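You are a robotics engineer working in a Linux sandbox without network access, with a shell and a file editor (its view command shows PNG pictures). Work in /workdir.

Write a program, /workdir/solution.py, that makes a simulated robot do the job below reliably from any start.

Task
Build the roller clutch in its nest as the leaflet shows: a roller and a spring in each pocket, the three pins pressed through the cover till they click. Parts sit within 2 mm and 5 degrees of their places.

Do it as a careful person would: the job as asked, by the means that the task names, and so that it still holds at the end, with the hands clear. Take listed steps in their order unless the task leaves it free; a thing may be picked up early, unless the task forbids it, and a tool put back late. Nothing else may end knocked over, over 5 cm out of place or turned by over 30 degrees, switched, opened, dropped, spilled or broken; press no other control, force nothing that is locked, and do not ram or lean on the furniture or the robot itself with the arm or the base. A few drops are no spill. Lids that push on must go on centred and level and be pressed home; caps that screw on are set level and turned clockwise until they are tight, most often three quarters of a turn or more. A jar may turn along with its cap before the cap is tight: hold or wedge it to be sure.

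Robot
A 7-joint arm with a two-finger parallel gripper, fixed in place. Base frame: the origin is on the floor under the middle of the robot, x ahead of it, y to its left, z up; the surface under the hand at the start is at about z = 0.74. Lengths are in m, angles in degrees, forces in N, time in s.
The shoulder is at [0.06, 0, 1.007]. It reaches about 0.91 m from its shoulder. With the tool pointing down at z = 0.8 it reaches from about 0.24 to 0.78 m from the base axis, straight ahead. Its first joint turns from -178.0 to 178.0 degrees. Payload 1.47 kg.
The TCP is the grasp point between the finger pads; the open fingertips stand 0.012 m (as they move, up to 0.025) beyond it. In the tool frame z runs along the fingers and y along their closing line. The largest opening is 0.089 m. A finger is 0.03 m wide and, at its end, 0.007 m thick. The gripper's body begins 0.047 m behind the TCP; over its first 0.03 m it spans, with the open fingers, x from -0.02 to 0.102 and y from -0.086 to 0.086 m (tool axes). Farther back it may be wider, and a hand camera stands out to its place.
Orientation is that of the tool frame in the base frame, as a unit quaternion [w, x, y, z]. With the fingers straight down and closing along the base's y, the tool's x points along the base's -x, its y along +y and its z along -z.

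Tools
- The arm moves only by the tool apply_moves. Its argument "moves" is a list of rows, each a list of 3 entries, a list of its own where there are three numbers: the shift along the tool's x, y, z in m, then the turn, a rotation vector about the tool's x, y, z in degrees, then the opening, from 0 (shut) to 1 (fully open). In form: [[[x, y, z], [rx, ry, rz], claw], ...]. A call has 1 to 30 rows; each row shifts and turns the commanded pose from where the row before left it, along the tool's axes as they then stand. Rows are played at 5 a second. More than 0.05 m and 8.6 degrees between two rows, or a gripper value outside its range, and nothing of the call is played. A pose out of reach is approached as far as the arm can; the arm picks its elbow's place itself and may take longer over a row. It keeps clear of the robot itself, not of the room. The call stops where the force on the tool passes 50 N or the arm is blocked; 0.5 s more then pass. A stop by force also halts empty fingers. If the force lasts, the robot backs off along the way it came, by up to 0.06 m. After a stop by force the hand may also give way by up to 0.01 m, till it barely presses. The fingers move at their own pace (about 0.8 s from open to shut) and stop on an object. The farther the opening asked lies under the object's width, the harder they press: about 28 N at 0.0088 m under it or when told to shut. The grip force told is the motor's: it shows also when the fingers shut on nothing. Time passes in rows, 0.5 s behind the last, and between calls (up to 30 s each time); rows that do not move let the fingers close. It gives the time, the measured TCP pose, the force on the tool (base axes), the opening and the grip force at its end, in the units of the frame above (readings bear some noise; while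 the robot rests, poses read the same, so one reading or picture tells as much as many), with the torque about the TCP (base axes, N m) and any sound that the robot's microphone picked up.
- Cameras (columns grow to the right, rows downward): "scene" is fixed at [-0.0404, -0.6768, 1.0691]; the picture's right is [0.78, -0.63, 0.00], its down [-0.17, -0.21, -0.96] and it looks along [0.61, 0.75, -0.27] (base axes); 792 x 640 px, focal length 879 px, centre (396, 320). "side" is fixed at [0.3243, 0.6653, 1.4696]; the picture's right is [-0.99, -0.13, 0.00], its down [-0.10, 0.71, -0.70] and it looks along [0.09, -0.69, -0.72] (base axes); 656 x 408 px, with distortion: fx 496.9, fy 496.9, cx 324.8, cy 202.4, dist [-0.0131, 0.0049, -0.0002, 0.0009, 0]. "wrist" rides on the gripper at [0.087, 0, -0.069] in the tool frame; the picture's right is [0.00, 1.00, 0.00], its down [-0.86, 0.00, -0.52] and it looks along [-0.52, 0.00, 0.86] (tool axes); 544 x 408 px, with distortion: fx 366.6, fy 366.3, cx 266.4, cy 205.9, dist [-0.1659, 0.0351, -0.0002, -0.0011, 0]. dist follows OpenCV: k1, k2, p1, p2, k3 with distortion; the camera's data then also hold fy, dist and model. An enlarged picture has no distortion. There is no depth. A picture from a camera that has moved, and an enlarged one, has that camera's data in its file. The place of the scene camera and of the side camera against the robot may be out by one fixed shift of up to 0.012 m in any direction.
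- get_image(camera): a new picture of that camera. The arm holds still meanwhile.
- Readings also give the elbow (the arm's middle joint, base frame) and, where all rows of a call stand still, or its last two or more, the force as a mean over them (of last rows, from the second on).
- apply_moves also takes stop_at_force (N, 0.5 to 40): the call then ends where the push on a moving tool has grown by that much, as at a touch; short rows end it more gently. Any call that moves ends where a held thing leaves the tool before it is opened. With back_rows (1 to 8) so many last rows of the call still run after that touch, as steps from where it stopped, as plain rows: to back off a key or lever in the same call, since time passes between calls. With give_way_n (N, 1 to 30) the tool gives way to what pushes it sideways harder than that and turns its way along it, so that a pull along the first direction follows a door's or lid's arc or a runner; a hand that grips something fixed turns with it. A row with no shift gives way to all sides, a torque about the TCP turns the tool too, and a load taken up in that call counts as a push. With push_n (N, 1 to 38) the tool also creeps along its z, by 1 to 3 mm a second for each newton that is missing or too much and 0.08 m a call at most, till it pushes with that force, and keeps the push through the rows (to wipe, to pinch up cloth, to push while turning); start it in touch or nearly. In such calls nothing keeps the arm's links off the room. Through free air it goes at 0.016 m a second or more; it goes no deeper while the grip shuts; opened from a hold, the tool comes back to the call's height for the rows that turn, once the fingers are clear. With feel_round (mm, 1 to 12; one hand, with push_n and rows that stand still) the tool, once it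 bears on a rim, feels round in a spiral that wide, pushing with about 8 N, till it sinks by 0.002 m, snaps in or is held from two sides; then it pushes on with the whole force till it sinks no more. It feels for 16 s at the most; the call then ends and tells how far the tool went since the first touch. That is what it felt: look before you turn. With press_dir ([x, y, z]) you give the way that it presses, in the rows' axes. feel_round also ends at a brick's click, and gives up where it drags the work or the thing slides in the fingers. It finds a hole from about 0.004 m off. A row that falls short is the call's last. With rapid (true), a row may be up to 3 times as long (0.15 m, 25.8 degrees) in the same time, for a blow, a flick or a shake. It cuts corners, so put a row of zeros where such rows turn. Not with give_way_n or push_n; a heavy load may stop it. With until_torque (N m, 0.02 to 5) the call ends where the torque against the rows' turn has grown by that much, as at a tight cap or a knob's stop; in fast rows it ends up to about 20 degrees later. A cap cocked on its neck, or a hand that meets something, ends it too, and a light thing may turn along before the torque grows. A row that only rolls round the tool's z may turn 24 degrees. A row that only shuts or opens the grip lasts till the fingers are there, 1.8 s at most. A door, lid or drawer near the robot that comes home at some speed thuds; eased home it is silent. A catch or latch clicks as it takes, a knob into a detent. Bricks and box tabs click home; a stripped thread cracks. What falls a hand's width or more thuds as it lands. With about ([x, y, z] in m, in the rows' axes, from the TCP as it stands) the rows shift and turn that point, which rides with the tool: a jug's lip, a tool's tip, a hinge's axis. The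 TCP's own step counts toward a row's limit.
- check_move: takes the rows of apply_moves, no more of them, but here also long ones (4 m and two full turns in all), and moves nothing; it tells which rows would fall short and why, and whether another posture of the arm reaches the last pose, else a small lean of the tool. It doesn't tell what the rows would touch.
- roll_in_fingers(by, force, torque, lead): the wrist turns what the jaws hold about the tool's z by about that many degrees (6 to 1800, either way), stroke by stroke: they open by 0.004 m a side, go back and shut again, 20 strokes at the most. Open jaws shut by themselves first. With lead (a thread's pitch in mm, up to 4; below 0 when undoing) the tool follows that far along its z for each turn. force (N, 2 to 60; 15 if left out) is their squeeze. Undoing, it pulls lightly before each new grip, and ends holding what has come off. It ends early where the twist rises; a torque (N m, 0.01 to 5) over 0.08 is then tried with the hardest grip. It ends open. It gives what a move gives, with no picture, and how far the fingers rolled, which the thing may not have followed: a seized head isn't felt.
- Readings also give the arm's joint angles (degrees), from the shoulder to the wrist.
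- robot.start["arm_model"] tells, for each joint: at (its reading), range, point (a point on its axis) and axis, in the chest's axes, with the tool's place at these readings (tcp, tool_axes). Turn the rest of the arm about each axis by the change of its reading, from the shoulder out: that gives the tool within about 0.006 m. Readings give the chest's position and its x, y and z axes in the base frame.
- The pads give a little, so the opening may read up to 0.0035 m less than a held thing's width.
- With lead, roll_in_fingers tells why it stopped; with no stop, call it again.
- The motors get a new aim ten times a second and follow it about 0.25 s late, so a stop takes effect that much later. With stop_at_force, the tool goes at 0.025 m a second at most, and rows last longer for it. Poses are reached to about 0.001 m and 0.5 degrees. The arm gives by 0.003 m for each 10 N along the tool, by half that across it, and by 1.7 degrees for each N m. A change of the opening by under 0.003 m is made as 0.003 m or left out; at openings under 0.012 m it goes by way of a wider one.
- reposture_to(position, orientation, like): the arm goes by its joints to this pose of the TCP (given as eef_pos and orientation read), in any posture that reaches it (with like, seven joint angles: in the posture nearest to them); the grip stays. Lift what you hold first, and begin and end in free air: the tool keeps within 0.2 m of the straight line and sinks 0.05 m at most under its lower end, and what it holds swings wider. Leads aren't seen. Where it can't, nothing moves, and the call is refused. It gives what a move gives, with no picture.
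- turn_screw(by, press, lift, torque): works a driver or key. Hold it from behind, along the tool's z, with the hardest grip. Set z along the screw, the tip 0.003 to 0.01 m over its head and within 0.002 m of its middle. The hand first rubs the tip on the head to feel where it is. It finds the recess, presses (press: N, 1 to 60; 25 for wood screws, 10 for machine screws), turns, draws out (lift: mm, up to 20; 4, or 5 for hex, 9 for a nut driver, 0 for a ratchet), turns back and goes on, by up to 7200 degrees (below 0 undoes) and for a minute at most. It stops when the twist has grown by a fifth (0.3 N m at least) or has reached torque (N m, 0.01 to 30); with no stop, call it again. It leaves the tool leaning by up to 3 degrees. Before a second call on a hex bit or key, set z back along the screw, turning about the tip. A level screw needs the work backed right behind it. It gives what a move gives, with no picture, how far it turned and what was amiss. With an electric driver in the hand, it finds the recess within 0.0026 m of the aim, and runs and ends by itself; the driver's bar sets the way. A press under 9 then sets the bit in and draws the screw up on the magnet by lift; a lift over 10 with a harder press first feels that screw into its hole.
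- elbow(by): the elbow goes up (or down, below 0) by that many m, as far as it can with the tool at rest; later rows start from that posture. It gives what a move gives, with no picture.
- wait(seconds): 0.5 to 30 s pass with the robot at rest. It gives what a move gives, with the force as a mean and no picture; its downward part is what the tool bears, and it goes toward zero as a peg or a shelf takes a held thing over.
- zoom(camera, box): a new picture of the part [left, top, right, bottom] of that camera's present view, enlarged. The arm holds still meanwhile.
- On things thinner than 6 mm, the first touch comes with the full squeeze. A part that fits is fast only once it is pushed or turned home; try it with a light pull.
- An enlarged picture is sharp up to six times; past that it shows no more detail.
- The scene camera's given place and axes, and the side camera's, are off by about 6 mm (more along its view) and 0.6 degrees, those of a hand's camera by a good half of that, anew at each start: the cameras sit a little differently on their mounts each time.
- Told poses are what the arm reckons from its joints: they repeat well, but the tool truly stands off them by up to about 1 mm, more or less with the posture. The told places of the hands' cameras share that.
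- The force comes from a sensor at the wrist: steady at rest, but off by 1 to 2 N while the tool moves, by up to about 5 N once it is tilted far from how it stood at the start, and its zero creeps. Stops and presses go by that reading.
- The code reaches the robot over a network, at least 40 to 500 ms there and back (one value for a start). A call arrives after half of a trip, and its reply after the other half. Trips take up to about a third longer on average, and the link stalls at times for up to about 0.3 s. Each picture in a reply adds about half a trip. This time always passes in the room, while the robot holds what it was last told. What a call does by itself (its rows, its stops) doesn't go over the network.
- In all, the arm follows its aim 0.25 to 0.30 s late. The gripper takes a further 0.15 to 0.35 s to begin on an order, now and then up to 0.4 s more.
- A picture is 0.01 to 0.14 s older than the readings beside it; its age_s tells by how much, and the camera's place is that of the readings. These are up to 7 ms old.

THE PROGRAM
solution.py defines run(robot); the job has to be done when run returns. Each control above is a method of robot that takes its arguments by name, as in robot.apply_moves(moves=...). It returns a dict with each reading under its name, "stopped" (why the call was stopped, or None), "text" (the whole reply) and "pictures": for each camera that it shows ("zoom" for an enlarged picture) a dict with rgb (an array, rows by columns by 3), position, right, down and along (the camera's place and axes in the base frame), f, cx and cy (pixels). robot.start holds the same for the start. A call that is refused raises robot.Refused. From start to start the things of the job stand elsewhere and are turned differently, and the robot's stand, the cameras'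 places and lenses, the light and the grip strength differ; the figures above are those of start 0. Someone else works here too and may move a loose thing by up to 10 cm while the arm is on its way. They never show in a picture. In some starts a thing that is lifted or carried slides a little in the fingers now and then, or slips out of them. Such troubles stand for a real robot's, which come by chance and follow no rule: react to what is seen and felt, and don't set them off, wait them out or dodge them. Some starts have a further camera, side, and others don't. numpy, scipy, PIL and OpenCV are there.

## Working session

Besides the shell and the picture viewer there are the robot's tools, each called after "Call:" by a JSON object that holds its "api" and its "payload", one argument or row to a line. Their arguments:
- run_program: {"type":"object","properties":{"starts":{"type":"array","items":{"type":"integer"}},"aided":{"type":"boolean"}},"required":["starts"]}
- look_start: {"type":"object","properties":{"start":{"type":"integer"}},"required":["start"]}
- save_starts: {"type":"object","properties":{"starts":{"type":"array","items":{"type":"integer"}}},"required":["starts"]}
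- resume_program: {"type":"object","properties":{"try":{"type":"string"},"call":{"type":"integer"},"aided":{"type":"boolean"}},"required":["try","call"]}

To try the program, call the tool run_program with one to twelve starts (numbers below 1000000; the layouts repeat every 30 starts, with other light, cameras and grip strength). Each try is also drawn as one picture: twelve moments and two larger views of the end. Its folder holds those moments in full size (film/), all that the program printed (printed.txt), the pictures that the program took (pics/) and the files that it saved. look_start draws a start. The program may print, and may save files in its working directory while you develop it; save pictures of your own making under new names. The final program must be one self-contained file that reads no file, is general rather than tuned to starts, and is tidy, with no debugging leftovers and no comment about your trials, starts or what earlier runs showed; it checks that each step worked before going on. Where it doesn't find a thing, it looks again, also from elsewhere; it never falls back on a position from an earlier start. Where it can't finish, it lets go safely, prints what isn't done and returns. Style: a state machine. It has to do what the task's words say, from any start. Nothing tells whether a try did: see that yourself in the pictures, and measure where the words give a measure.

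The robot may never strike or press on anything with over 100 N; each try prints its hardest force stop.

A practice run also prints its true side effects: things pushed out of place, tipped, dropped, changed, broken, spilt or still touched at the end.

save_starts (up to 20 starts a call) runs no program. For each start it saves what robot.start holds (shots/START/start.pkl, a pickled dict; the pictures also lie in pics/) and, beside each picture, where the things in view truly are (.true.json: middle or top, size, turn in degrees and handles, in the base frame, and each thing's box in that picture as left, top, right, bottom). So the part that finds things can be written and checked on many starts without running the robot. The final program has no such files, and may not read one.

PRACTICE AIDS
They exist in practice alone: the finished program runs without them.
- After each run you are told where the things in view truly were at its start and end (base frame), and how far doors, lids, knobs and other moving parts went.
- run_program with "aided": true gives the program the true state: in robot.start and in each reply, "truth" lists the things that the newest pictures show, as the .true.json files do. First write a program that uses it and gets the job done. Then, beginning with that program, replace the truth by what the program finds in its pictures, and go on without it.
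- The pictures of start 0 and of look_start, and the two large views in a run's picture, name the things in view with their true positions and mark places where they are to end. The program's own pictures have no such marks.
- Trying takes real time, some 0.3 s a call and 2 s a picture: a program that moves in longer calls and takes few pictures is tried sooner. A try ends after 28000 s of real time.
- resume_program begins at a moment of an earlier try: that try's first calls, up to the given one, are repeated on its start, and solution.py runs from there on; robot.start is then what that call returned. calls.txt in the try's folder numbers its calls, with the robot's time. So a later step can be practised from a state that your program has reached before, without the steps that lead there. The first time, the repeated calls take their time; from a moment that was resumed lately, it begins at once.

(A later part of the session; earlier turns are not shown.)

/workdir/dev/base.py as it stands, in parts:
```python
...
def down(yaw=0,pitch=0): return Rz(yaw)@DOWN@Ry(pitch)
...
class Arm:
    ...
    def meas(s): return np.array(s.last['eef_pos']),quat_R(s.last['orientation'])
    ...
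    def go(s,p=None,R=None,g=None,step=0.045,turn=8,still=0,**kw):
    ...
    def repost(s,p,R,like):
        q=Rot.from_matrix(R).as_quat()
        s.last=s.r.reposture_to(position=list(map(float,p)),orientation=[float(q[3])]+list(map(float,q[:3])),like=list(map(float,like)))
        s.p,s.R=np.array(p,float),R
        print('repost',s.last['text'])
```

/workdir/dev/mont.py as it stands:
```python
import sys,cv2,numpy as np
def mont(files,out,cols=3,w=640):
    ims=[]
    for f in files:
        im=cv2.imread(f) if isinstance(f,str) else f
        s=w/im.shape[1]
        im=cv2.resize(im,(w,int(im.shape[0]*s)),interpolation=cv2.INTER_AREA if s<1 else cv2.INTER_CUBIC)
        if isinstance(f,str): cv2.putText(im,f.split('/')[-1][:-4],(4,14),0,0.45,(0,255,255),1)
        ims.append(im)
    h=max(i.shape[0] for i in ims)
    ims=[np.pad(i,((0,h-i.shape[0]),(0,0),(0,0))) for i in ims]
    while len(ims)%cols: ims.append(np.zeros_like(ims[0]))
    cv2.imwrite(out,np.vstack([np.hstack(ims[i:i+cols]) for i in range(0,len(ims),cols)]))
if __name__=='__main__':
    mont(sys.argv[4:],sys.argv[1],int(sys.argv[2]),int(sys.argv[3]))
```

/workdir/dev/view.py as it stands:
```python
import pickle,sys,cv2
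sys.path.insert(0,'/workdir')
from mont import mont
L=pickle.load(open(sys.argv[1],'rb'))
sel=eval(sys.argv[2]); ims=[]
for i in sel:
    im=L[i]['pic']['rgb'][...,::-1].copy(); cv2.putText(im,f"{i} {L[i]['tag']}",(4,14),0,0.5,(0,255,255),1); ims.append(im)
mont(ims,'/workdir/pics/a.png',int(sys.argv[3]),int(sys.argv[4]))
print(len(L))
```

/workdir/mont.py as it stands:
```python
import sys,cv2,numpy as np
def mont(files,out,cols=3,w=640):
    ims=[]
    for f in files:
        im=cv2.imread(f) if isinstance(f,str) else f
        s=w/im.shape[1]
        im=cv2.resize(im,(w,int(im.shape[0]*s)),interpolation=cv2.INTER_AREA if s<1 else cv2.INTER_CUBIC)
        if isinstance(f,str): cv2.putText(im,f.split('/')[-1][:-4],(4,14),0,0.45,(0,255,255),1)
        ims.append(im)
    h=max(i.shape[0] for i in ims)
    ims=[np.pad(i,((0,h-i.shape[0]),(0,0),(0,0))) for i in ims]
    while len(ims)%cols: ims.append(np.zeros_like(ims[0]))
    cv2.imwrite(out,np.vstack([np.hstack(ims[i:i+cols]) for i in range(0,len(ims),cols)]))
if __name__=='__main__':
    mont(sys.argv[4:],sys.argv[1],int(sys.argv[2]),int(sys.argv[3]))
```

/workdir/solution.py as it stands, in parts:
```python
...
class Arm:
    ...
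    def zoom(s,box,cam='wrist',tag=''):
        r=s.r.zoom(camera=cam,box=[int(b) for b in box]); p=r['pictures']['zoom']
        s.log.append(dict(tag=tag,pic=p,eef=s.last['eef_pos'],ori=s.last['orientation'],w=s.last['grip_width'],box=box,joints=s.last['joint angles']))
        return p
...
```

```bash
cd /workdir; grep '^go' runs/006_start0/printed.txt | sed -n 4,34p | cut -c1-150; rm pics/a.png; python3 dev/view.py runs/006_start0/log.pkl "[1,2,3,4,5,6,10,11,12,13,14,15,16,17,18,22]" 4 480
```

```text
go [0.7154 0.1686 0.88  ] err mm [ 0.7 -0.5  0.2] deg [-0.06  0.1   0.1 ] F [0.5, 0.0, 0.1] w 0.0619 0.1 t 13.7 None 
go [0.7154 0.1686 0.779 ] err mm [-0.1   0.5  -0.81] deg [0.14 0.21 0.26] F [0.0, 0.0, -0.1] w 0.0619 0.1 t 15.2 None 
go [0.7154 0.1686 0.767 ] err mm [ 0.4  -0.2  -0.11] deg [0.04 0.16 0.1 ] F [-0.1, 0.0, 0.0] w 0.0619 0.0 t 16.3 None 
go [0.7154 0.1686 0.767 ] err mm [0.5  0.2  0.39] deg [0.1  0.06 0.1 ] F [0.5, 0.0, 2.3] w 0.0477 26.9 t 18.1 None 
go [0.7154 0.1686 0.787 ] err mm [-0.8   0.3  -0.91] deg [0.04 0.16 0.1 ] F [0.0, 0.0, -0.6] w 0.0477 27.2 t 19.4 None 
go [0.7154 0.1686 0.847 ] err mm [ 0.3   0.5  -0.01] deg [0.1  0.06 0.1 ] F [-0.1, 0.2, -0.6] w 0.0477 27.8 t 20.6 None 
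go [0.5683 0.0191 0.85  ] err mm [1.2 0.4 0. ] deg [ 0.08 -0.24  0.08] F [0.0, 0.3, -0.8] w 0.0477 27.9 t 23.2 None 
go [0.5683 0.0191 0.8367] err mm [1.   0.3  0.29] deg [ 0.08 -0.24  0.  ] F [-0.2, 0.1, -0.6] w 0.0477 27.2 t 24.5 None 
go [0.5683 0.0191 0.8087] err mm [0.8  0.2  0.89] deg [ 0.08 -0.24  0.  ] F [-0.8, 0.0, 0.1] w 0.0477 27.8 t 26.8 stopped in row 1: the force on the t
go [0.5691 0.0193 0.8096] err mm [0. 0. 0.] deg [0. 0. 0.] F [0.0, 0.1, 0.2] w 0.0536 0.2 t 28.6 None 
go [0.5691 0.0193 0.8296] err mm [-0.1  0.2  0.2] deg [0. 0. 0.] F [-0.1, 0.1, -0.1] w 0.0536 0.0 t 29.9 None 
go [0.5683 0.0191 0.86  ] err mm [ 0.2 -0.3 -0.2] deg [0. 0. 0.] F [-0.2, 0.2, -0.1] w 0.0887 0.0 t 31.9 None 
go [0.5683 0.0191 0.88  ] err mm [-1.  -0.3 -0.1] deg [0.   0.16 0.  ] F [-0.7, 0.0, -0.4] w 0.0887 0.0 t 32.9 None 
go [0.3938 0.0743 0.88  ] err mm [-0.1 -0.5  0.2] deg [-0.08  0.08  0.  ] F [-0.1, 0.0, -0.2] w 0.0557 0.0 t 34.7 None 
go [0.3938 0.0743 0.7983] err mm [-0.3  -0.4   0.73] deg [0.   0.16 0.16] F [-0.4, 0.1, 0.1] w 0.0557 0.1 t 36.0 None 
go [0.3938 0.0743 0.7863] err mm [-1.3  -0.7   0.33] deg [0.   0.16 0.  ] F [-0.2, 0.1, -0.1] w 0.0557 0.0 t 37.1 None 
go [0.3938 0.0743 0.7863] err mm [-1.   -0.3   0.43] deg [0. 0. 0.] F [-0.3, 0.2, 0.0] w 0.0416 27.9 t 39.0 None 
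go [0.3938 0.0743 0.8063] err mm [-0.8  -0.3   0.33] deg [0. 0. 0.] F [-0.3, 0.1, -2.1] w 0.0416 28.0 t 40.2 None 
go [0.3938 0.0743 0.8663] err mm [-1.2  -0.5   0.83] deg [0. 0. 0.] F [-0.3, 0.0, -1.9] w 0.0416 27.7 t 41.5 None 
go [0.5683 0.0191 0.85  ] err mm [-1.   0.1 -0.1] deg [0. 0. 0.] F [-0.3, 0.3, -2.0] w 0.0416 27.9 t 44.1 None 
go [0.5683 0.0191 0.8383] err mm [-0.5   0.1  -0.27] deg [0. 0. 0.] F [-0.4, 0.3, -1.9] w 0.0416 27.9 t 46.1 None 
go [0.5683 0.0191 0.8103] err mm [-0.2  -0.3   0.53] deg [0. 0. 0.] F [-0.1, 0.0, -1.5] w 0.0416 27.7 t 48.4 stopped in row 1: the force on the tool c
go [0.5681 0.0188 0.8108] err mm [0.  0.1 0. ] deg [0. 0. 0.] F [-0.2, 0.2, -0.1] w 0.0485 0.0 t 50.4 None 
go [0.5681 0.0188 0.8308] err mm [-0.7  0.1  0.7] deg [0. 0. 0.] F [-0.4, 0.3, -0.3] w 0.0485 0.0 t 51.7 None 
go [0.5683 0.0191 0.86  ] err mm [-0.2  0.1  0.5] deg [0. 0. 0.] F [-0.3, 0.2, -0.3] w 0.0883 0.1 t 52.9 None 
go [0.5683 0.0191 0.88  ] err mm [-0.2 -0.5  0. ] deg [0. 0. 0.] F [-0.2, 0.2, -0.2] w 0.0883 0.1 t 54.0 None 
go [0.4328 0.0022 0.88  ] err mm [-0.7  0.1  0.4] deg [-0.08  0.24  0.  ] F [-0.3, 0.2, -0.2] w 0.026 0.0 t 55.9 None 
go [0.4328 0.0022 0.7885] err mm [-1.1  -0.2   0.88] deg [-0.08  0.41  0.  ] F [-0.3, 0.1, -0.1] w 0.026 0.0 t 57.4 None 
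go [0.4328 0.0022 0.7765] err mm [-0.3   0.6   0.88] deg [-0.08  0.24  0.  ] F [-0.3, 0.1, 0.0] w 0.026 0.1 t 58.5 None 
go [0.4328 0.0022 0.7765] err mm [-0.3   0.6   0.88] deg [-0.08  0.24  0.  ] F [-0.3, 0.2, 0.0] w 0.012 28.0 t 60.6 None 
go [0.4328 0.0022 0.7965] err mm [-0.9   0.1   1.28] deg [-0.08  0.24  0.  ] F [-0.3, 0.1, -0.3] w 0.012 28.2 t 61.8 None 
27
```

View /workdir/pics/a.png

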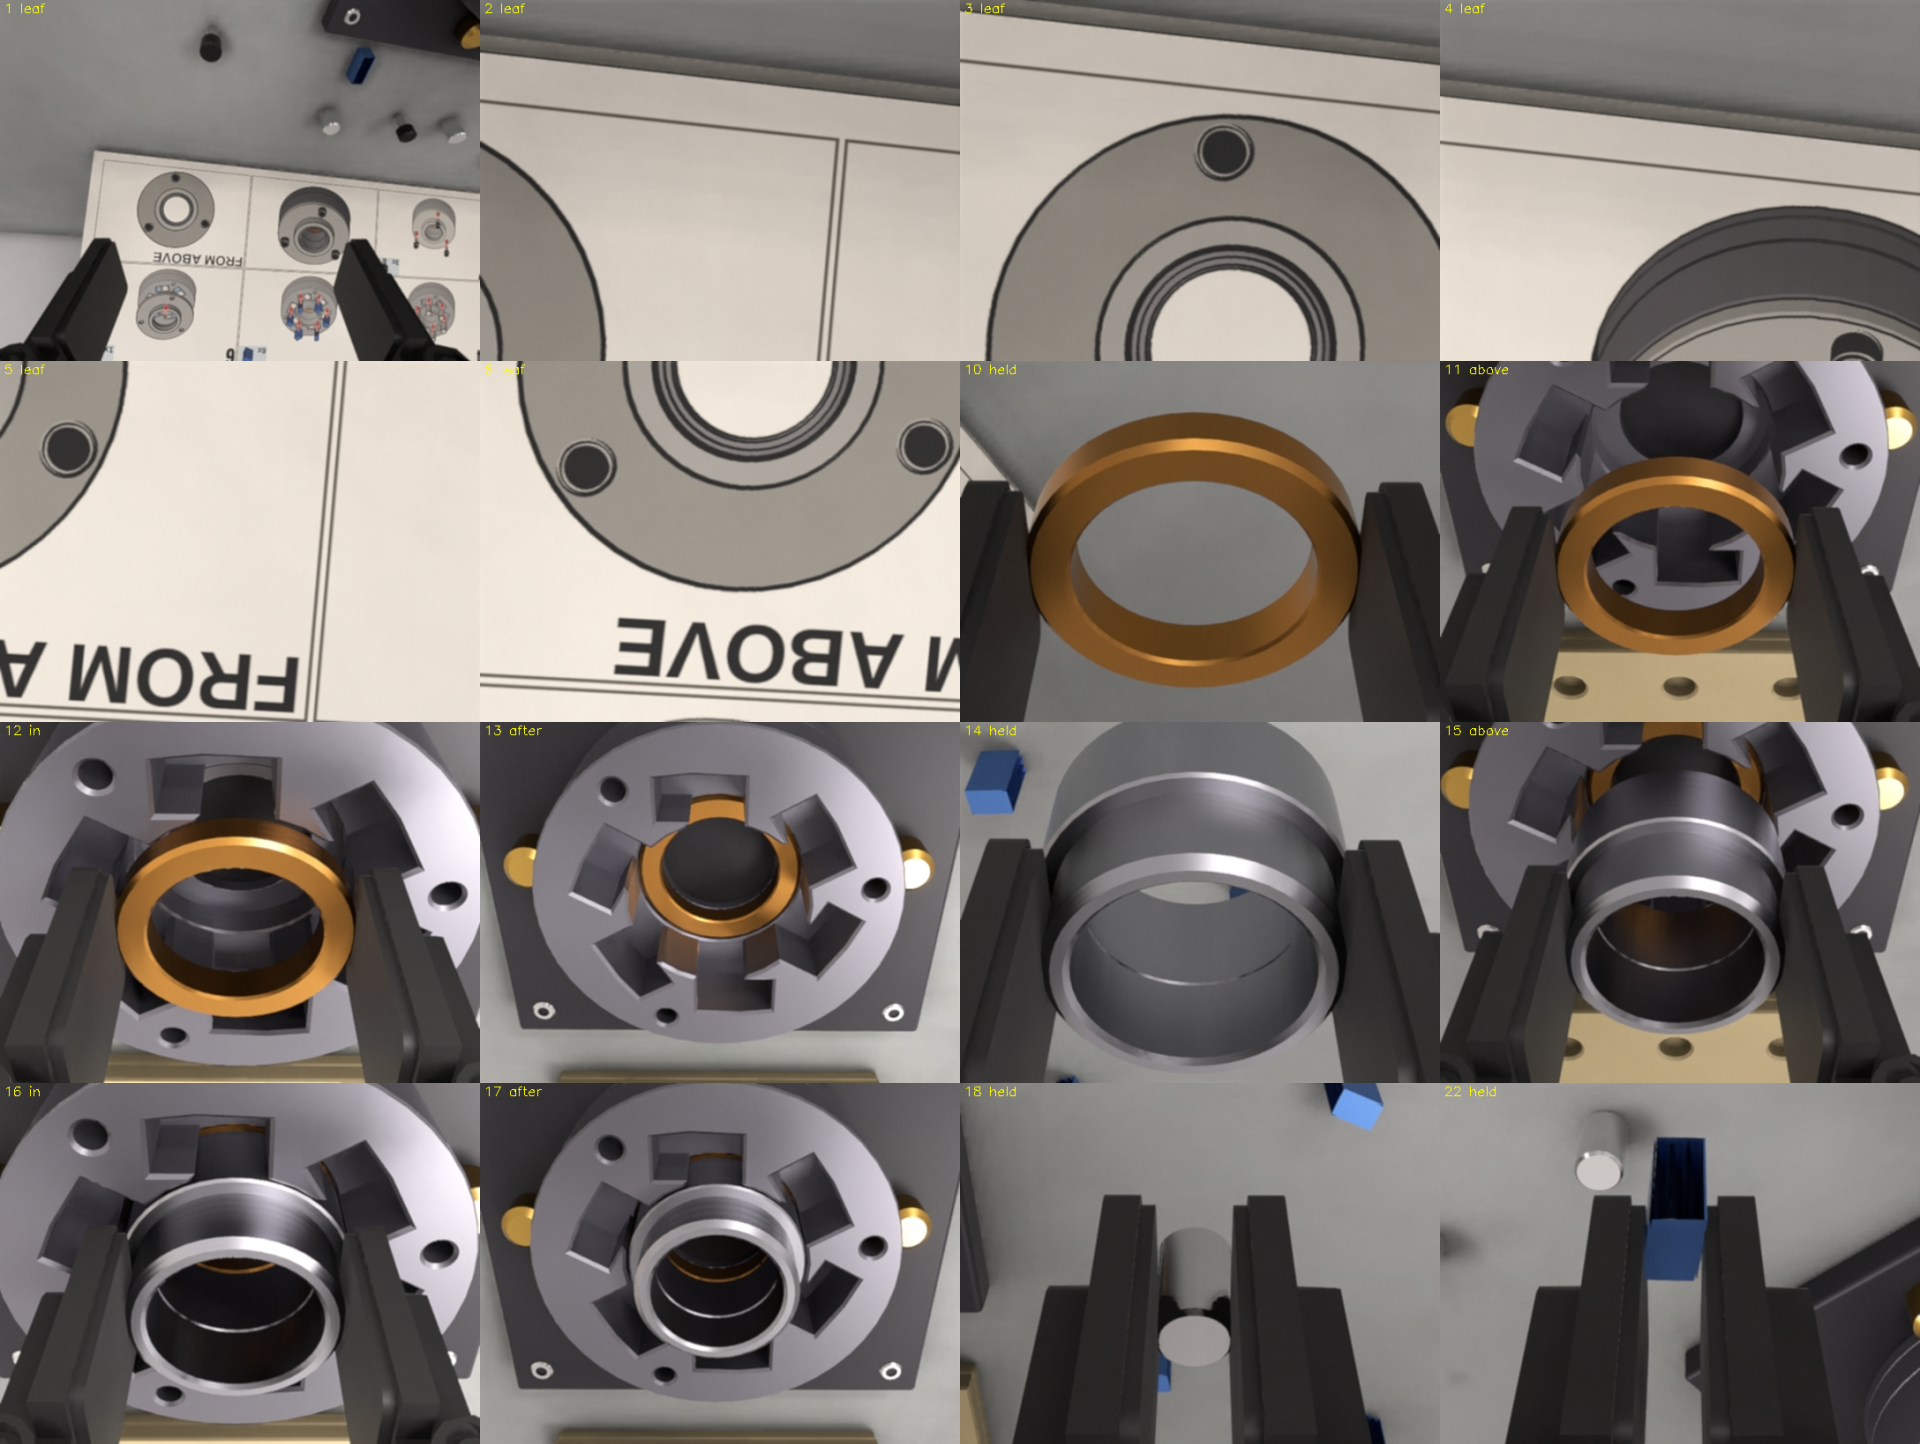

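```bash
cd /workdir; cat > dev/e4.py <<'E'
def run(robot):
    import io,contextlib
    a=Arm(robot); rng=np.random.default_rng(0)
    a.repost([0.5,0,0.95],down(90),[0,0,0,100,0,80,90])
    def q(*x,**k):
        with contextlib.redirect_stdout(io.StringIO()): return a.go(*x,**k)
    def err(): return np.round((np.array(a.last['eef_pos'])-a.p)*1e3,1)
    q([0.55,0.1,0.86],down(200),still=2); print(a.last['joint angles'],a.last['elbow'],err())
    a.last=robot.elbow(by=0.1); print(a.last['text'],err())
    base=a.p.copy()
    for size in (0.4,0.8,1.5,4):
        for i in range(8):
            d=rng.normal(size=3)*[1,1,0]; d*=size*1e-3/np.linalg.norm(d)
            q(a.p+d); e=[err()]
            for k in range(2):
                a.last=robot.wait(seconds=0.5); e.append(err())
            print('S',size,np.round(d*1e3,1),*e)
    for st in (0.02,0.004,0.0015):
        for i in range(5):
            q(base+np.r_[rng.normal(size=2)*0.02,0.02],still=2); e=[err()]
            q(a.p-[0,0,0.02],step=st); e.append(err())
            a.last=robot.wait(seconds=1); e.append(err())
            q(a.p-[0,0,0.006],step=st); e.append(err())
            print('D',st,*e)
    q([0.5,-0.1,0.86],down(100),g=0)
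    q(still=4)
    for pitch in (0,20,45):
        q([0.45,-0.1,0.80],down(180-14,0)); q(R=down(180-14,pitch)); q([0.45,-0.1,0.785])
        q([0.45,-0.1,0.745],step=0.001,stop_at_force=3); print(pitch,a.last['text'][:330],a.last['stopped'])
        a.last=robot.wait(seconds=0.5); print(a.last['eef_pos'],a.last['ft_force'])
        a.p,a.R=a.meas()
        for k in range(3):
            q(a.p-[0,0,0.0007],still=3); print('   ',a.last['eef_pos'],a.last['ft_force'],a.last['ft_torque'])
        q(a.p+[0,0,0.03])
E
cat dev/base.py dev/e4.py > solution.py
```

```text
(no output)
```

Call:
{"api": "run_program", "payload": {
  "starts": [0]
}}

```text
start 0: the program ran to its end; ended at 250 s after 188 calls; force stops 0; side effects: none; picture: runs/007_start0/film.png
truly, at the start (base frame, m): clutch roller middle [0.317, 0.222, 0.749], turned -149.0 degrees; accordion spring middle [0.376, 0.159, 0.749], turned 69.0 degrees; clutch roller middle [0.413, -0.085, 0.749], turned -8.0 degrees; accordion spring middle [0.438, 0.256, 0.749], turned 114.0 degrees; clutch roller middle [0.704, -0.021, 0.749], turned -51.0 degrees; accordion spring middle [0.446, 0.115, 0.749], turned -172.0 degrees; clutch roller middle [0.433, 0.01, 0.749], turned 178.0 degrees; accordion spring middle [0.373, 0.315, 0.749], turned -97.0 degrees; clutch roller middle [0.417, -0.019, 0.749], turned -21.0 degrees; accordion spring middle [0.395, 0.021, 0.749], turned -19.0 degrees; clutch roller middle [0.697, 0.079, 0.749], turned 12.0 degrees; accordion spring middle [0.661, -0.02, 0.745], turned -173.0 degrees; bronze thrust ring middle [0.715, 0.169, 0.744], turned -180.0 degrees; inner race middle [0.394, 0.075, 0.757], turned 84.0 degrees; clutch cover middle [0.355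, -0.223, 0.748], turned -12.0 degrees; locking pin middle [0.502, -0.225, 0.752], turned 108.0 degrees
truly, at the end (base frame, m): clutch roller middle [0.317, 0.222, 0.749], turned -149.0 degrees; accordion spring middle [0.376, 0.159, 0.749], turned 69.0 degrees; clutch roller middle [0.413, -0.085, 0.749], turned -8.0 degrees; accordion spring middle [0.438, 0.256, 0.749], turned 114.0 degrees; clutch roller middle [0.704, -0.021, 0.749], turned -51.0 degrees; accordion spring middle [0.446, 0.115, 0.749], turned -172.0 degrees; clutch roller middle [0.433, 0.01, 0.749], turned 178.0 degrees; accordion spring middle [0.373, 0.315, 0.749], turned -97.0 degrees; clutch roller middle [0.417, -0.019, 0.749], turned -21.0 degrees; accordion spring middle [0.395, 0.021, 0.749], turned -19.0 degrees; clutch roller middle [0.697, 0.079, 0.749], turned 12.0 degrees; accordion spring middle [0.661, -0.02, 0.745], turned -173.0 degrees; bronze thrust ring middle [0.715, 0.169, 0.744], turned -180.0 degrees; inner race middle [0.394, 0.075, 0.757], turned 84.0 degrees; clutch cover middle [0.355, -0.223, 0.748], turned -12.0 degrees; locking pin middle [0.502, -0.225, 0.752], turned 108.0 degrees
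-0.  -0.2  1.8]
D 0.0015 [ 0.8 -0.2  1.6] [ 0.2 -0.4  2.1] [ 0.4 -0.4  2.3] [ 0.7 -0.1  2.4]
D 0.0015 [ 0.1 -0.3  2. ] [ 0.5 -0.2  2.7] [0.5 0.  2.8] [0.4 0.1 2.7]
D 0.0015 [-0.1  0.   2.6] [0.3 0.  2.8] [0.4 0.  3. ] [0.1 0.  3. ]
D 0.0015 [ 0.2 -0.   2.8] [ 0.1 -0.   3. ] [ 0.3 -0.   3.4] [ 0.2 -0.1  3.4]
0 clock: 214.6
eef_pos: [0.4501, -0.1005, 0.7649]
orientation: [-0.001, 0.993, -0.122, 0.001]
ft_force: [-0.4, 0.6, 0.5]
ft_torque: [-0.08, -0.04, 0.0]
grip_width: 0.0
gripper_force: 20.3
joint angles: [-9.3, 10.8, -5.0, 143.2, 2.3, 26.0, -2.2]
elbow: [0.164, -0.0221, 1.2849]
joints allow a turn about the tool's z of: [220.0, -180 stopped in row 22: the force on the tool changed by as much as was asked; the commanded pose now lies on the row's line, as far along as the tool got
[0.4502, -0.1005, 0.765] [-0.4, 0.5, 0.2]
    [0.4502, -0.1005, 0.7649] [-1.1, 0.7, 2.6] [-0.06, -0.01, 0.0]
    [0.4502, -0.1005, 0.7649] [-1.1, 0.6, 2.7] [-0.06, -0.02, 0.01]
    [0.4502, -0.1006, 0.7649] [-2.2, 0.9, 5.3] [-0.05, 0.02, 0.0]
20 clock: 228.6
eef_pos: [0.4506, -0.0997, 0.7685]
orientation: [0.022, 0.978, -0.12, 0.17]
ft_force: [-0.5, 0.5, 0.6]
ft_torque: [-0.07, -0.04, 0.0]
grip_width: 0.0
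gripper_force: 20.4
joint angles: [-13.7, 7.9, 0.4, 158.5, 4.2, -6.1, -3.6]
elbow: [0.1501, -0.022, 1.29]
joints allow a turn about the tool's z of: [240.0, -230.0]
ch stopped in row 19: the force on the tool changed by as much as was asked; the commanded pose now lies on the row's line, as far along as the tool got
[0.4506, -0.0997, 0.7685] [-0.3, 0.6, 0.4]
    [0.4506, -0.0997, 0.7685] [-0.9, 0.6, 2.7] [-0.06, -0.01, 0.0]
    [0.4506, -0.0997, 0.7685] [-0.9, 0.6, 2.8] [-0.05, -0.01, -0.01]
    [0.4507, -0.0997, 0.7684] [-1.9, 0.9, 5.2] [-0.04, 0.03, -0.01]
45 clock: 243.6
eef_pos: [0.4497, -0.0998, 0.7684]
orientation: [0.047, 0.917, -0.111, 0.381]
ft_force: [-0.8, 0.8, 0.9]
ft_torque: [-0.07, -0.02, -0.06]
grip_width: 0.0
gripper_force: 20.0
joint angles: [-18.3, 28.4, 3.7, 166.3, 0.5, -59.7, -2.4]
elbow: [0.237, -0.055, 1.24]
joints allow a turn about the tool's z of: [280.0, -280. stopped in row 19: the force on the tool changed by as much as was asked; the commanded pose now lies on the row's line, as far along as the tool got
[0.4496, -0.0998, 0.7684] [-0.6, 0.9, 0.8]
    [0.4496, -0.0998, 0.7683] [-1.1, 1.1, 3.2] [-0.08, -0.02, -0.08]
    [0.4496, -0.0998, 0.7683] [-1.1, 0.9, 3.1] [-0.08, -0.02, -0.07]
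    [0.4496, -0.0998, 0.7683] [-1.8, 1.3, 5.6] [-0.09, -0.02, -0.08]
```

```bash
cd /workdir; grep -v -e chest -e ft_tor -e gripper_f -e grip_w -e clock runs/007_start0/printed.txt | head -78 | tail -72
```

```text
eef_pos: [0.55, 0.0999, 0.8603]
orientation: [-0.001, 0.985, 0.174, -0.001]
ft_force: [0.0, -0.1, 0.1]
joint angles: [1.8, 13.6, 10.1, 118.9, -3.1, 47.9, -6.3]
elbow: [0.1789, 0.013, 1.2801]
out of reach, approached as far as the arm can: row 1
S 0.4 [ 0.3 -0.3  0. ] [-0.3  0.2  0.3] [-0.3  0.2  0.3] [-0.3  0.2  0.3]
S 0.4 [ 0.1 -0.4  0. ] [0.3 0.1 0.2] [0.3 0.3 0.3] [0.3 0.3 0.3]
S 0.4 [ 0.3  0.2 -0. ] [0.  0.  0.3] [0.  0.  0.3] [0.  0.  0.3]
S 0.4 [-0.4 -0.2  0. ] [0.4 0.2 0.3] [0.4 0.2 0.3] [0.4 0.2 0.3]
S 0.4 [-0.4 -0.  -0. ] [-0.6 -0.1  0.4] [ 0.2 -0.   0.1] [ 0.2 -0.   0.1]
S 0.4 [-0.3 -0.2 -0. ] [0.5 0.2 0.1] [0.5 0.2 0.1] [0.5 0.2 0.1]
S 0.4 [ 0.1  0.4 -0. ] [ 0.4 -0.2  0.1] [ 0.4 -0.2  0.1] [ 0.4 -0.2  0.1]
S 0.4 [ 0.4 -0.2  0. ] [-0.   0.   0.1] [-0.   0.   0.1] [-0.   0.   0.1]
S 0.8 [ 0.8  0.1 -0. ] [-0.8 -0.1  0.1] [-0.8 -0.1  0.1] [-0.8 -0.1  0.1]
S 0.8 [-0.7 -0.4  0. ] [-0.1  0.3  0.1] [-0.1  0.3  0.1] [-0.1  0.3  0.1]
S 0.8 [-0.8 -0.2 -0. ] [ 0.3 -0.4  0.3] [ 0.3 -0.2  0.2] [ 0.3 -0.2  0.2]
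S 0.8 [0.7 0.3 0. ] [0.4 0.4 0.2] [0.4 0.2 0.3] [0.4 0.2 0.3]
S 0.8 [-0.8 -0.2  0. ] [ 0.3 -0.6  0.4] [ 0.3 -0.5  0.4] [ 0.3 -0.5  0.4]
S 0.8 [ 0.6 -0.5  0. ] [-0.3  0.1  0.4] [-0.3  0.1  0.4] [-0.3  0.1  0.4]
S 0.8 [0.7 0.4 0. ] [ 0.5 -0.1  0.1] [ 0.5 -0.1  0.3] [ 0.5 -0.1  0.3]
S 0.8 [-0.2  0.8  0. ] [ 0.  -0.1  0.3] [ 0.1 -0.3  0.2] [ 0.1 -0.3  0.2]
S 1.5 [1.2 0.9 0. ] [-0.1  0.4  0.3] [-0.1  0.2  0.5] [-0.1  0.2  0.4]
S 1.5 [-1.5 -0.   0. ] [-0.  -0.1  0.6] [-0.  -0.1  0.3] [-0.  -0.1  0.4]
S 1.5 [-1.4  0.4  0. ] [-0.1 -0.6  0.5] [-0.1 -0.6  0.3] [-0.1 -0.6  0.4]
S 1.5 [ 0.8 -1.3 -0. ] [0.1 0.1 0.5] [0.1 0.2 0.5] [0.1 0.2 0.5]
S 1.5 [-0.5 -1.4  0. ] [ 0.6 -0.1  0.2] [0.6 0.  0.1] [0.6 0.  0.1]
S 1.5 [-1.2  0.8 -0. ] [-0.9  0.1  0.1] [-0.7 -0.1  0.2] [-0.7 -0.1  0.2]
S 1.5 [1.2 1.  0. ] [0.1 0.4 0.6] [-0.   0.2  0.5] [-0.   0.2  0.5]
S 1.5 [-1.5  0.   0. ] [-0.   0.1  0.2] [0.1 0.1 0.3] [0.1 0.1 0.3]
S 4 [ 3.4 -2.1  0. ] [ 0.2 -0.7  0.4] [ 0.1 -0.4  0.5] [ 0.1 -0.4  0.5]
S 4 [-3.6 -1.8  0. ] [ 0.2 -0.6  0.2] [ 0.5 -0.4  0.4] [ 0.4 -0.4  0.4]
S 4 [0.1 4.  0. ] [ 0.8 -0.2  0.7] [-0.   0.3  0.5] [-0.   0.2  0.5]
S 4 [-3.4 -2.  -0. ] [-0.  -0.5  0.1] [ 0.1 -0.3  0.3] [-0.  -0.4  0.3]
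S 4 [-3.6  1.8  0. ] [-0.2 -0.   0.3] [-0.2 -0.3  0. ] [-0.2 -0.3  0.1]
S 4 [ 3.5 -2.   0. ] [ 0.2 -0.3 -0.2] [ 0.2 -0.   0.1] [ 0.2 -0.   0.1]
S 4 [-0.7  3.9 -0. ] [ 0.2 -0.3  0.3] [ 0.4 -0.5  0.1] [ 0.4 -0.5  0.2]
S 4 [-3.8  1.3  0. ] [0.2 0.4 0.4] [0.2 0.2 0.2] [0.2 0.2 0.2]
D 0.02 [ 0.1 -0.5  0.7] [ 0.3 -0.5  0.6] [ 0.3 -0.5  0.6] [ 0.2 -0.1  0.1]
D 0.02 [0.3 0.1 0.5] [ 0.3 -0.6  0.3] [ 0.3 -0.7  0.4] [ 0.7 -0.8 -0.1]
D 0.02 [0.  0.3 0.1] [-0.1  0.1  0.3] [-0.1  0.   0.4] [0.4 0.2 0.8]
D 0.02 [-0.  -0.2  0.6] [-0.2 -0.1 -0.1] [-0.1 -0.2  0.3] [ 0.5 -0.   0.2]
D 0.02 [-0.1  0.   0. ] [-0.1 -0.1  1. ] [ 0.4 -0.6  0.5] [-0.2  0.2  0.3]
D 0.004 [-0.1 -0.4  0. ] [-0.1 -0.1  0.5] [ 0.1 -0.1  0.8] [ 0.1 -0.1  0.3]
D 0.004 [ 0.7 -0.3  0.4] [ 0.1 -0.2  0.5] [ 0.3 -0.1  0.9] [ 0.4 -0.2  0.9]
D 0.004 [-0.3 -0.5  0.8] [-0.1  0.1  0.5] [0.  0.  0.8] [ 0.3 -0.1  0.8]
D 0.004 [0.2 0.1 1.4] [0.8 0.1 1. ] [0.8 0.2 1.2] [ 0.4 -0.2  0.8]
D 0.004 [-0.3  0.1  1.4] [ 0.3 -0.1  1.1] [ 0.4 -0.1  1.5] [ 0.3 -0.   1.1]
D 0.0015 [-0.1  0.1  1.4] [0.3 0.1 1.4] [0.3 0.2 1.6] [-0.  -0.2  1.8]
D 0.0015 [ 0.8 -0.2  1.6] [ 0.2 -0.4  2.1] [ 0.4 -0.4  2.3] [ 0.7 -0.1  2.4]
D 0.0015 [ 0.1 -0.3  2. ] [ 0.5 -0.2  2.7] [0.5 0.  2.8] [0.4 0.1 2.7]
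D 0.0015 [-0.1  0.   2.6] [0.3 0.  2.8] [0.4 0.  3. ] [0.1 0.  3. ]
D 0.0015 [ 0.2 -0.   2.8] [ 0.1 -0.   3. ] [ 0.3 -0.   3.4] [ 0.2 -0.1  3.4]
eef_pos: [0.4501, -0.1005, 0.7649]
orientation: [-0.001, 0.993, -0.122, 0.001]
ft_force: [-0.4, 0.6, 0.5]
joint angles: [-9.3, 10.8, -5.0, 143.2, 2.3, 26.0, -2.2]
elbow: [0.164, -0.0221, 1.2849]
joints allow a turn about the tool's z of: [220.0, -180 stopped in row 22: the force on the tool changed by as much as was asked; the commanded pose now lies on the row's line, as far along as the tool got
[0.4502, -0.1005, 0.765] [-0.4, 0.5, 0.2]
    [0.4502, -0.1005, 0.7649] [-1.1, 0.7, 2.6] [-0.06, -0.01, 0.0]
    [0.4502, -0.1005, 0.7649] [-1.1, 0.6, 2.7] [-0.06, -0.02, 0.01]
    [0.4502, -0.1006, 0.7649] [-2.2, 0.9, 5.3] [-0.05, 0.02, 0.0]
eef_pos: [0.4506, -0.0997, 0.7685]
orientation: [0.022, 0.978, -0.12, 0.17]
ft_force: [-0.5, 0.5, 0.6]
joint angles: [-13.7, 7.9, 0.4, 158.5, 4.2, -6.1, -3.6]
elbow: [0.1501, -0.022, 1.29]
joints allow a turn about the tool's z of: [240.0, -230.0]
ch stopped in row 19: the force on the tool changed by as much as was asked; the commanded pose now lies on the row's line, as far along as the tool got
[0.4506, -0.0997, 0.7685] [-0.3, 0.6, 0.4]
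    [0.4506, -0.0997, 0.7685] [-0.9, 0.6, 2.7] [-0.06, -0.01, 0.0]
```

```bash
cd /workdir; cat > dev/e5.py <<'E'
import numpy as np, cv2
from scipy.spatial.transform import Rotation as Rot
def Rz(a): return Rot.from_euler('z',a,degrees=True).as_matrix()
def Ry(a): return Rot.from_euler('y',a,degrees=True).as_matrix()
def axes(yaw,pitch): return Rz(yaw)@np.diag([-1.,1.,-1.])@Ry(pitch)
SH=np.array([60.,0,0]); CAM=np.array([87.,0,-69.3]); LOOK=np.array([-0.517,0,0.856])
def polar(p): return np.array([np.hypot(p[0]-SH[0],p[1]),np.degrees(np.arctan2(p[1],p[0]-SH[0])),p[2]])
def cart(c): return np.array([SH[0]+c[0]*np.cos(np.radians(c[1])),c[0]*np.sin(np.radians(c[1])),c[2]])
class Arm:
    def __init__(s,r): s.r=r
    def start(s,p,yaw,pitch):
        R=axes(yaw,pitch); q=Rot.from_matrix(R).as_quat(); az=polar(p)[1]
        s.last=s.r.reposture_to(position=list(p/1e3),orientation=[q[3],*q[:3]],like=[az,0,0,100,0,80,180-yaw+az])
        s.p,s.R,s.yaw,s.pitch=p,R,yaw,pitch
    def go(s,p,yaw,pitch,g,step=80,turn=20,still=1):
        a=np.r_[polar(s.p),s.yaw,s.pitch]; b=np.r_[polar(p),yaw,pitch]; d=b-a
        n=int(np.ceil(max(np.linalg.norm([d[0],np.radians(d[1])*max(a[0],b[0]),d[2]])/step,np.hypot(d[3],d[4])/turn,1)))
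        rows=[]
        for i in range(1,n+1):
            c=a+d*i/n; sh=np.round(s.R.T@(cart(c)-s.p),1); tu=np.round(Rot.from_matrix(s.R.T@axes(*c[3:])).as_rotvec(degrees=True),1)
            s.p=s.p+s.R@sh; s.R=s.R@Rot.from_rotvec(tu,degrees=True).as_matrix(); rows.append([list(sh/1e3),list(tu),g])
        s.yaw,s.pitch=yaw,pitch
        s.last=s.r.apply_moves(moves=rows+[[[0,0,0],[0,0,0],g]]*still,rapid=True)
        print(np.round(p),yaw,np.round(np.array(s.last['eef_pos'])*1e3-s.p,1),s.last['clock'],s.last['joint angles'],s.last['stopped'])
def run(robot):
    a=Arm(robot); first=True
    for r,az in ((410,-48),(410,0),(410,48),(690,39),(690,12),(690,-15),(690,-42)):
        R=axes(az+180,31); p=cart([r,az,740+340])-R@CAM
        if first: a.start(p,az+180,31); first=False
        a.go(p,az+180,31,0.05,still=2)
        for x in (0,254):
            for y in (0,190):
                robot.zoom(camera='wrist',box=[x,y,x+290,y+218])
E
cp dev/e5.py solution.py
```

```text
(no output)
```

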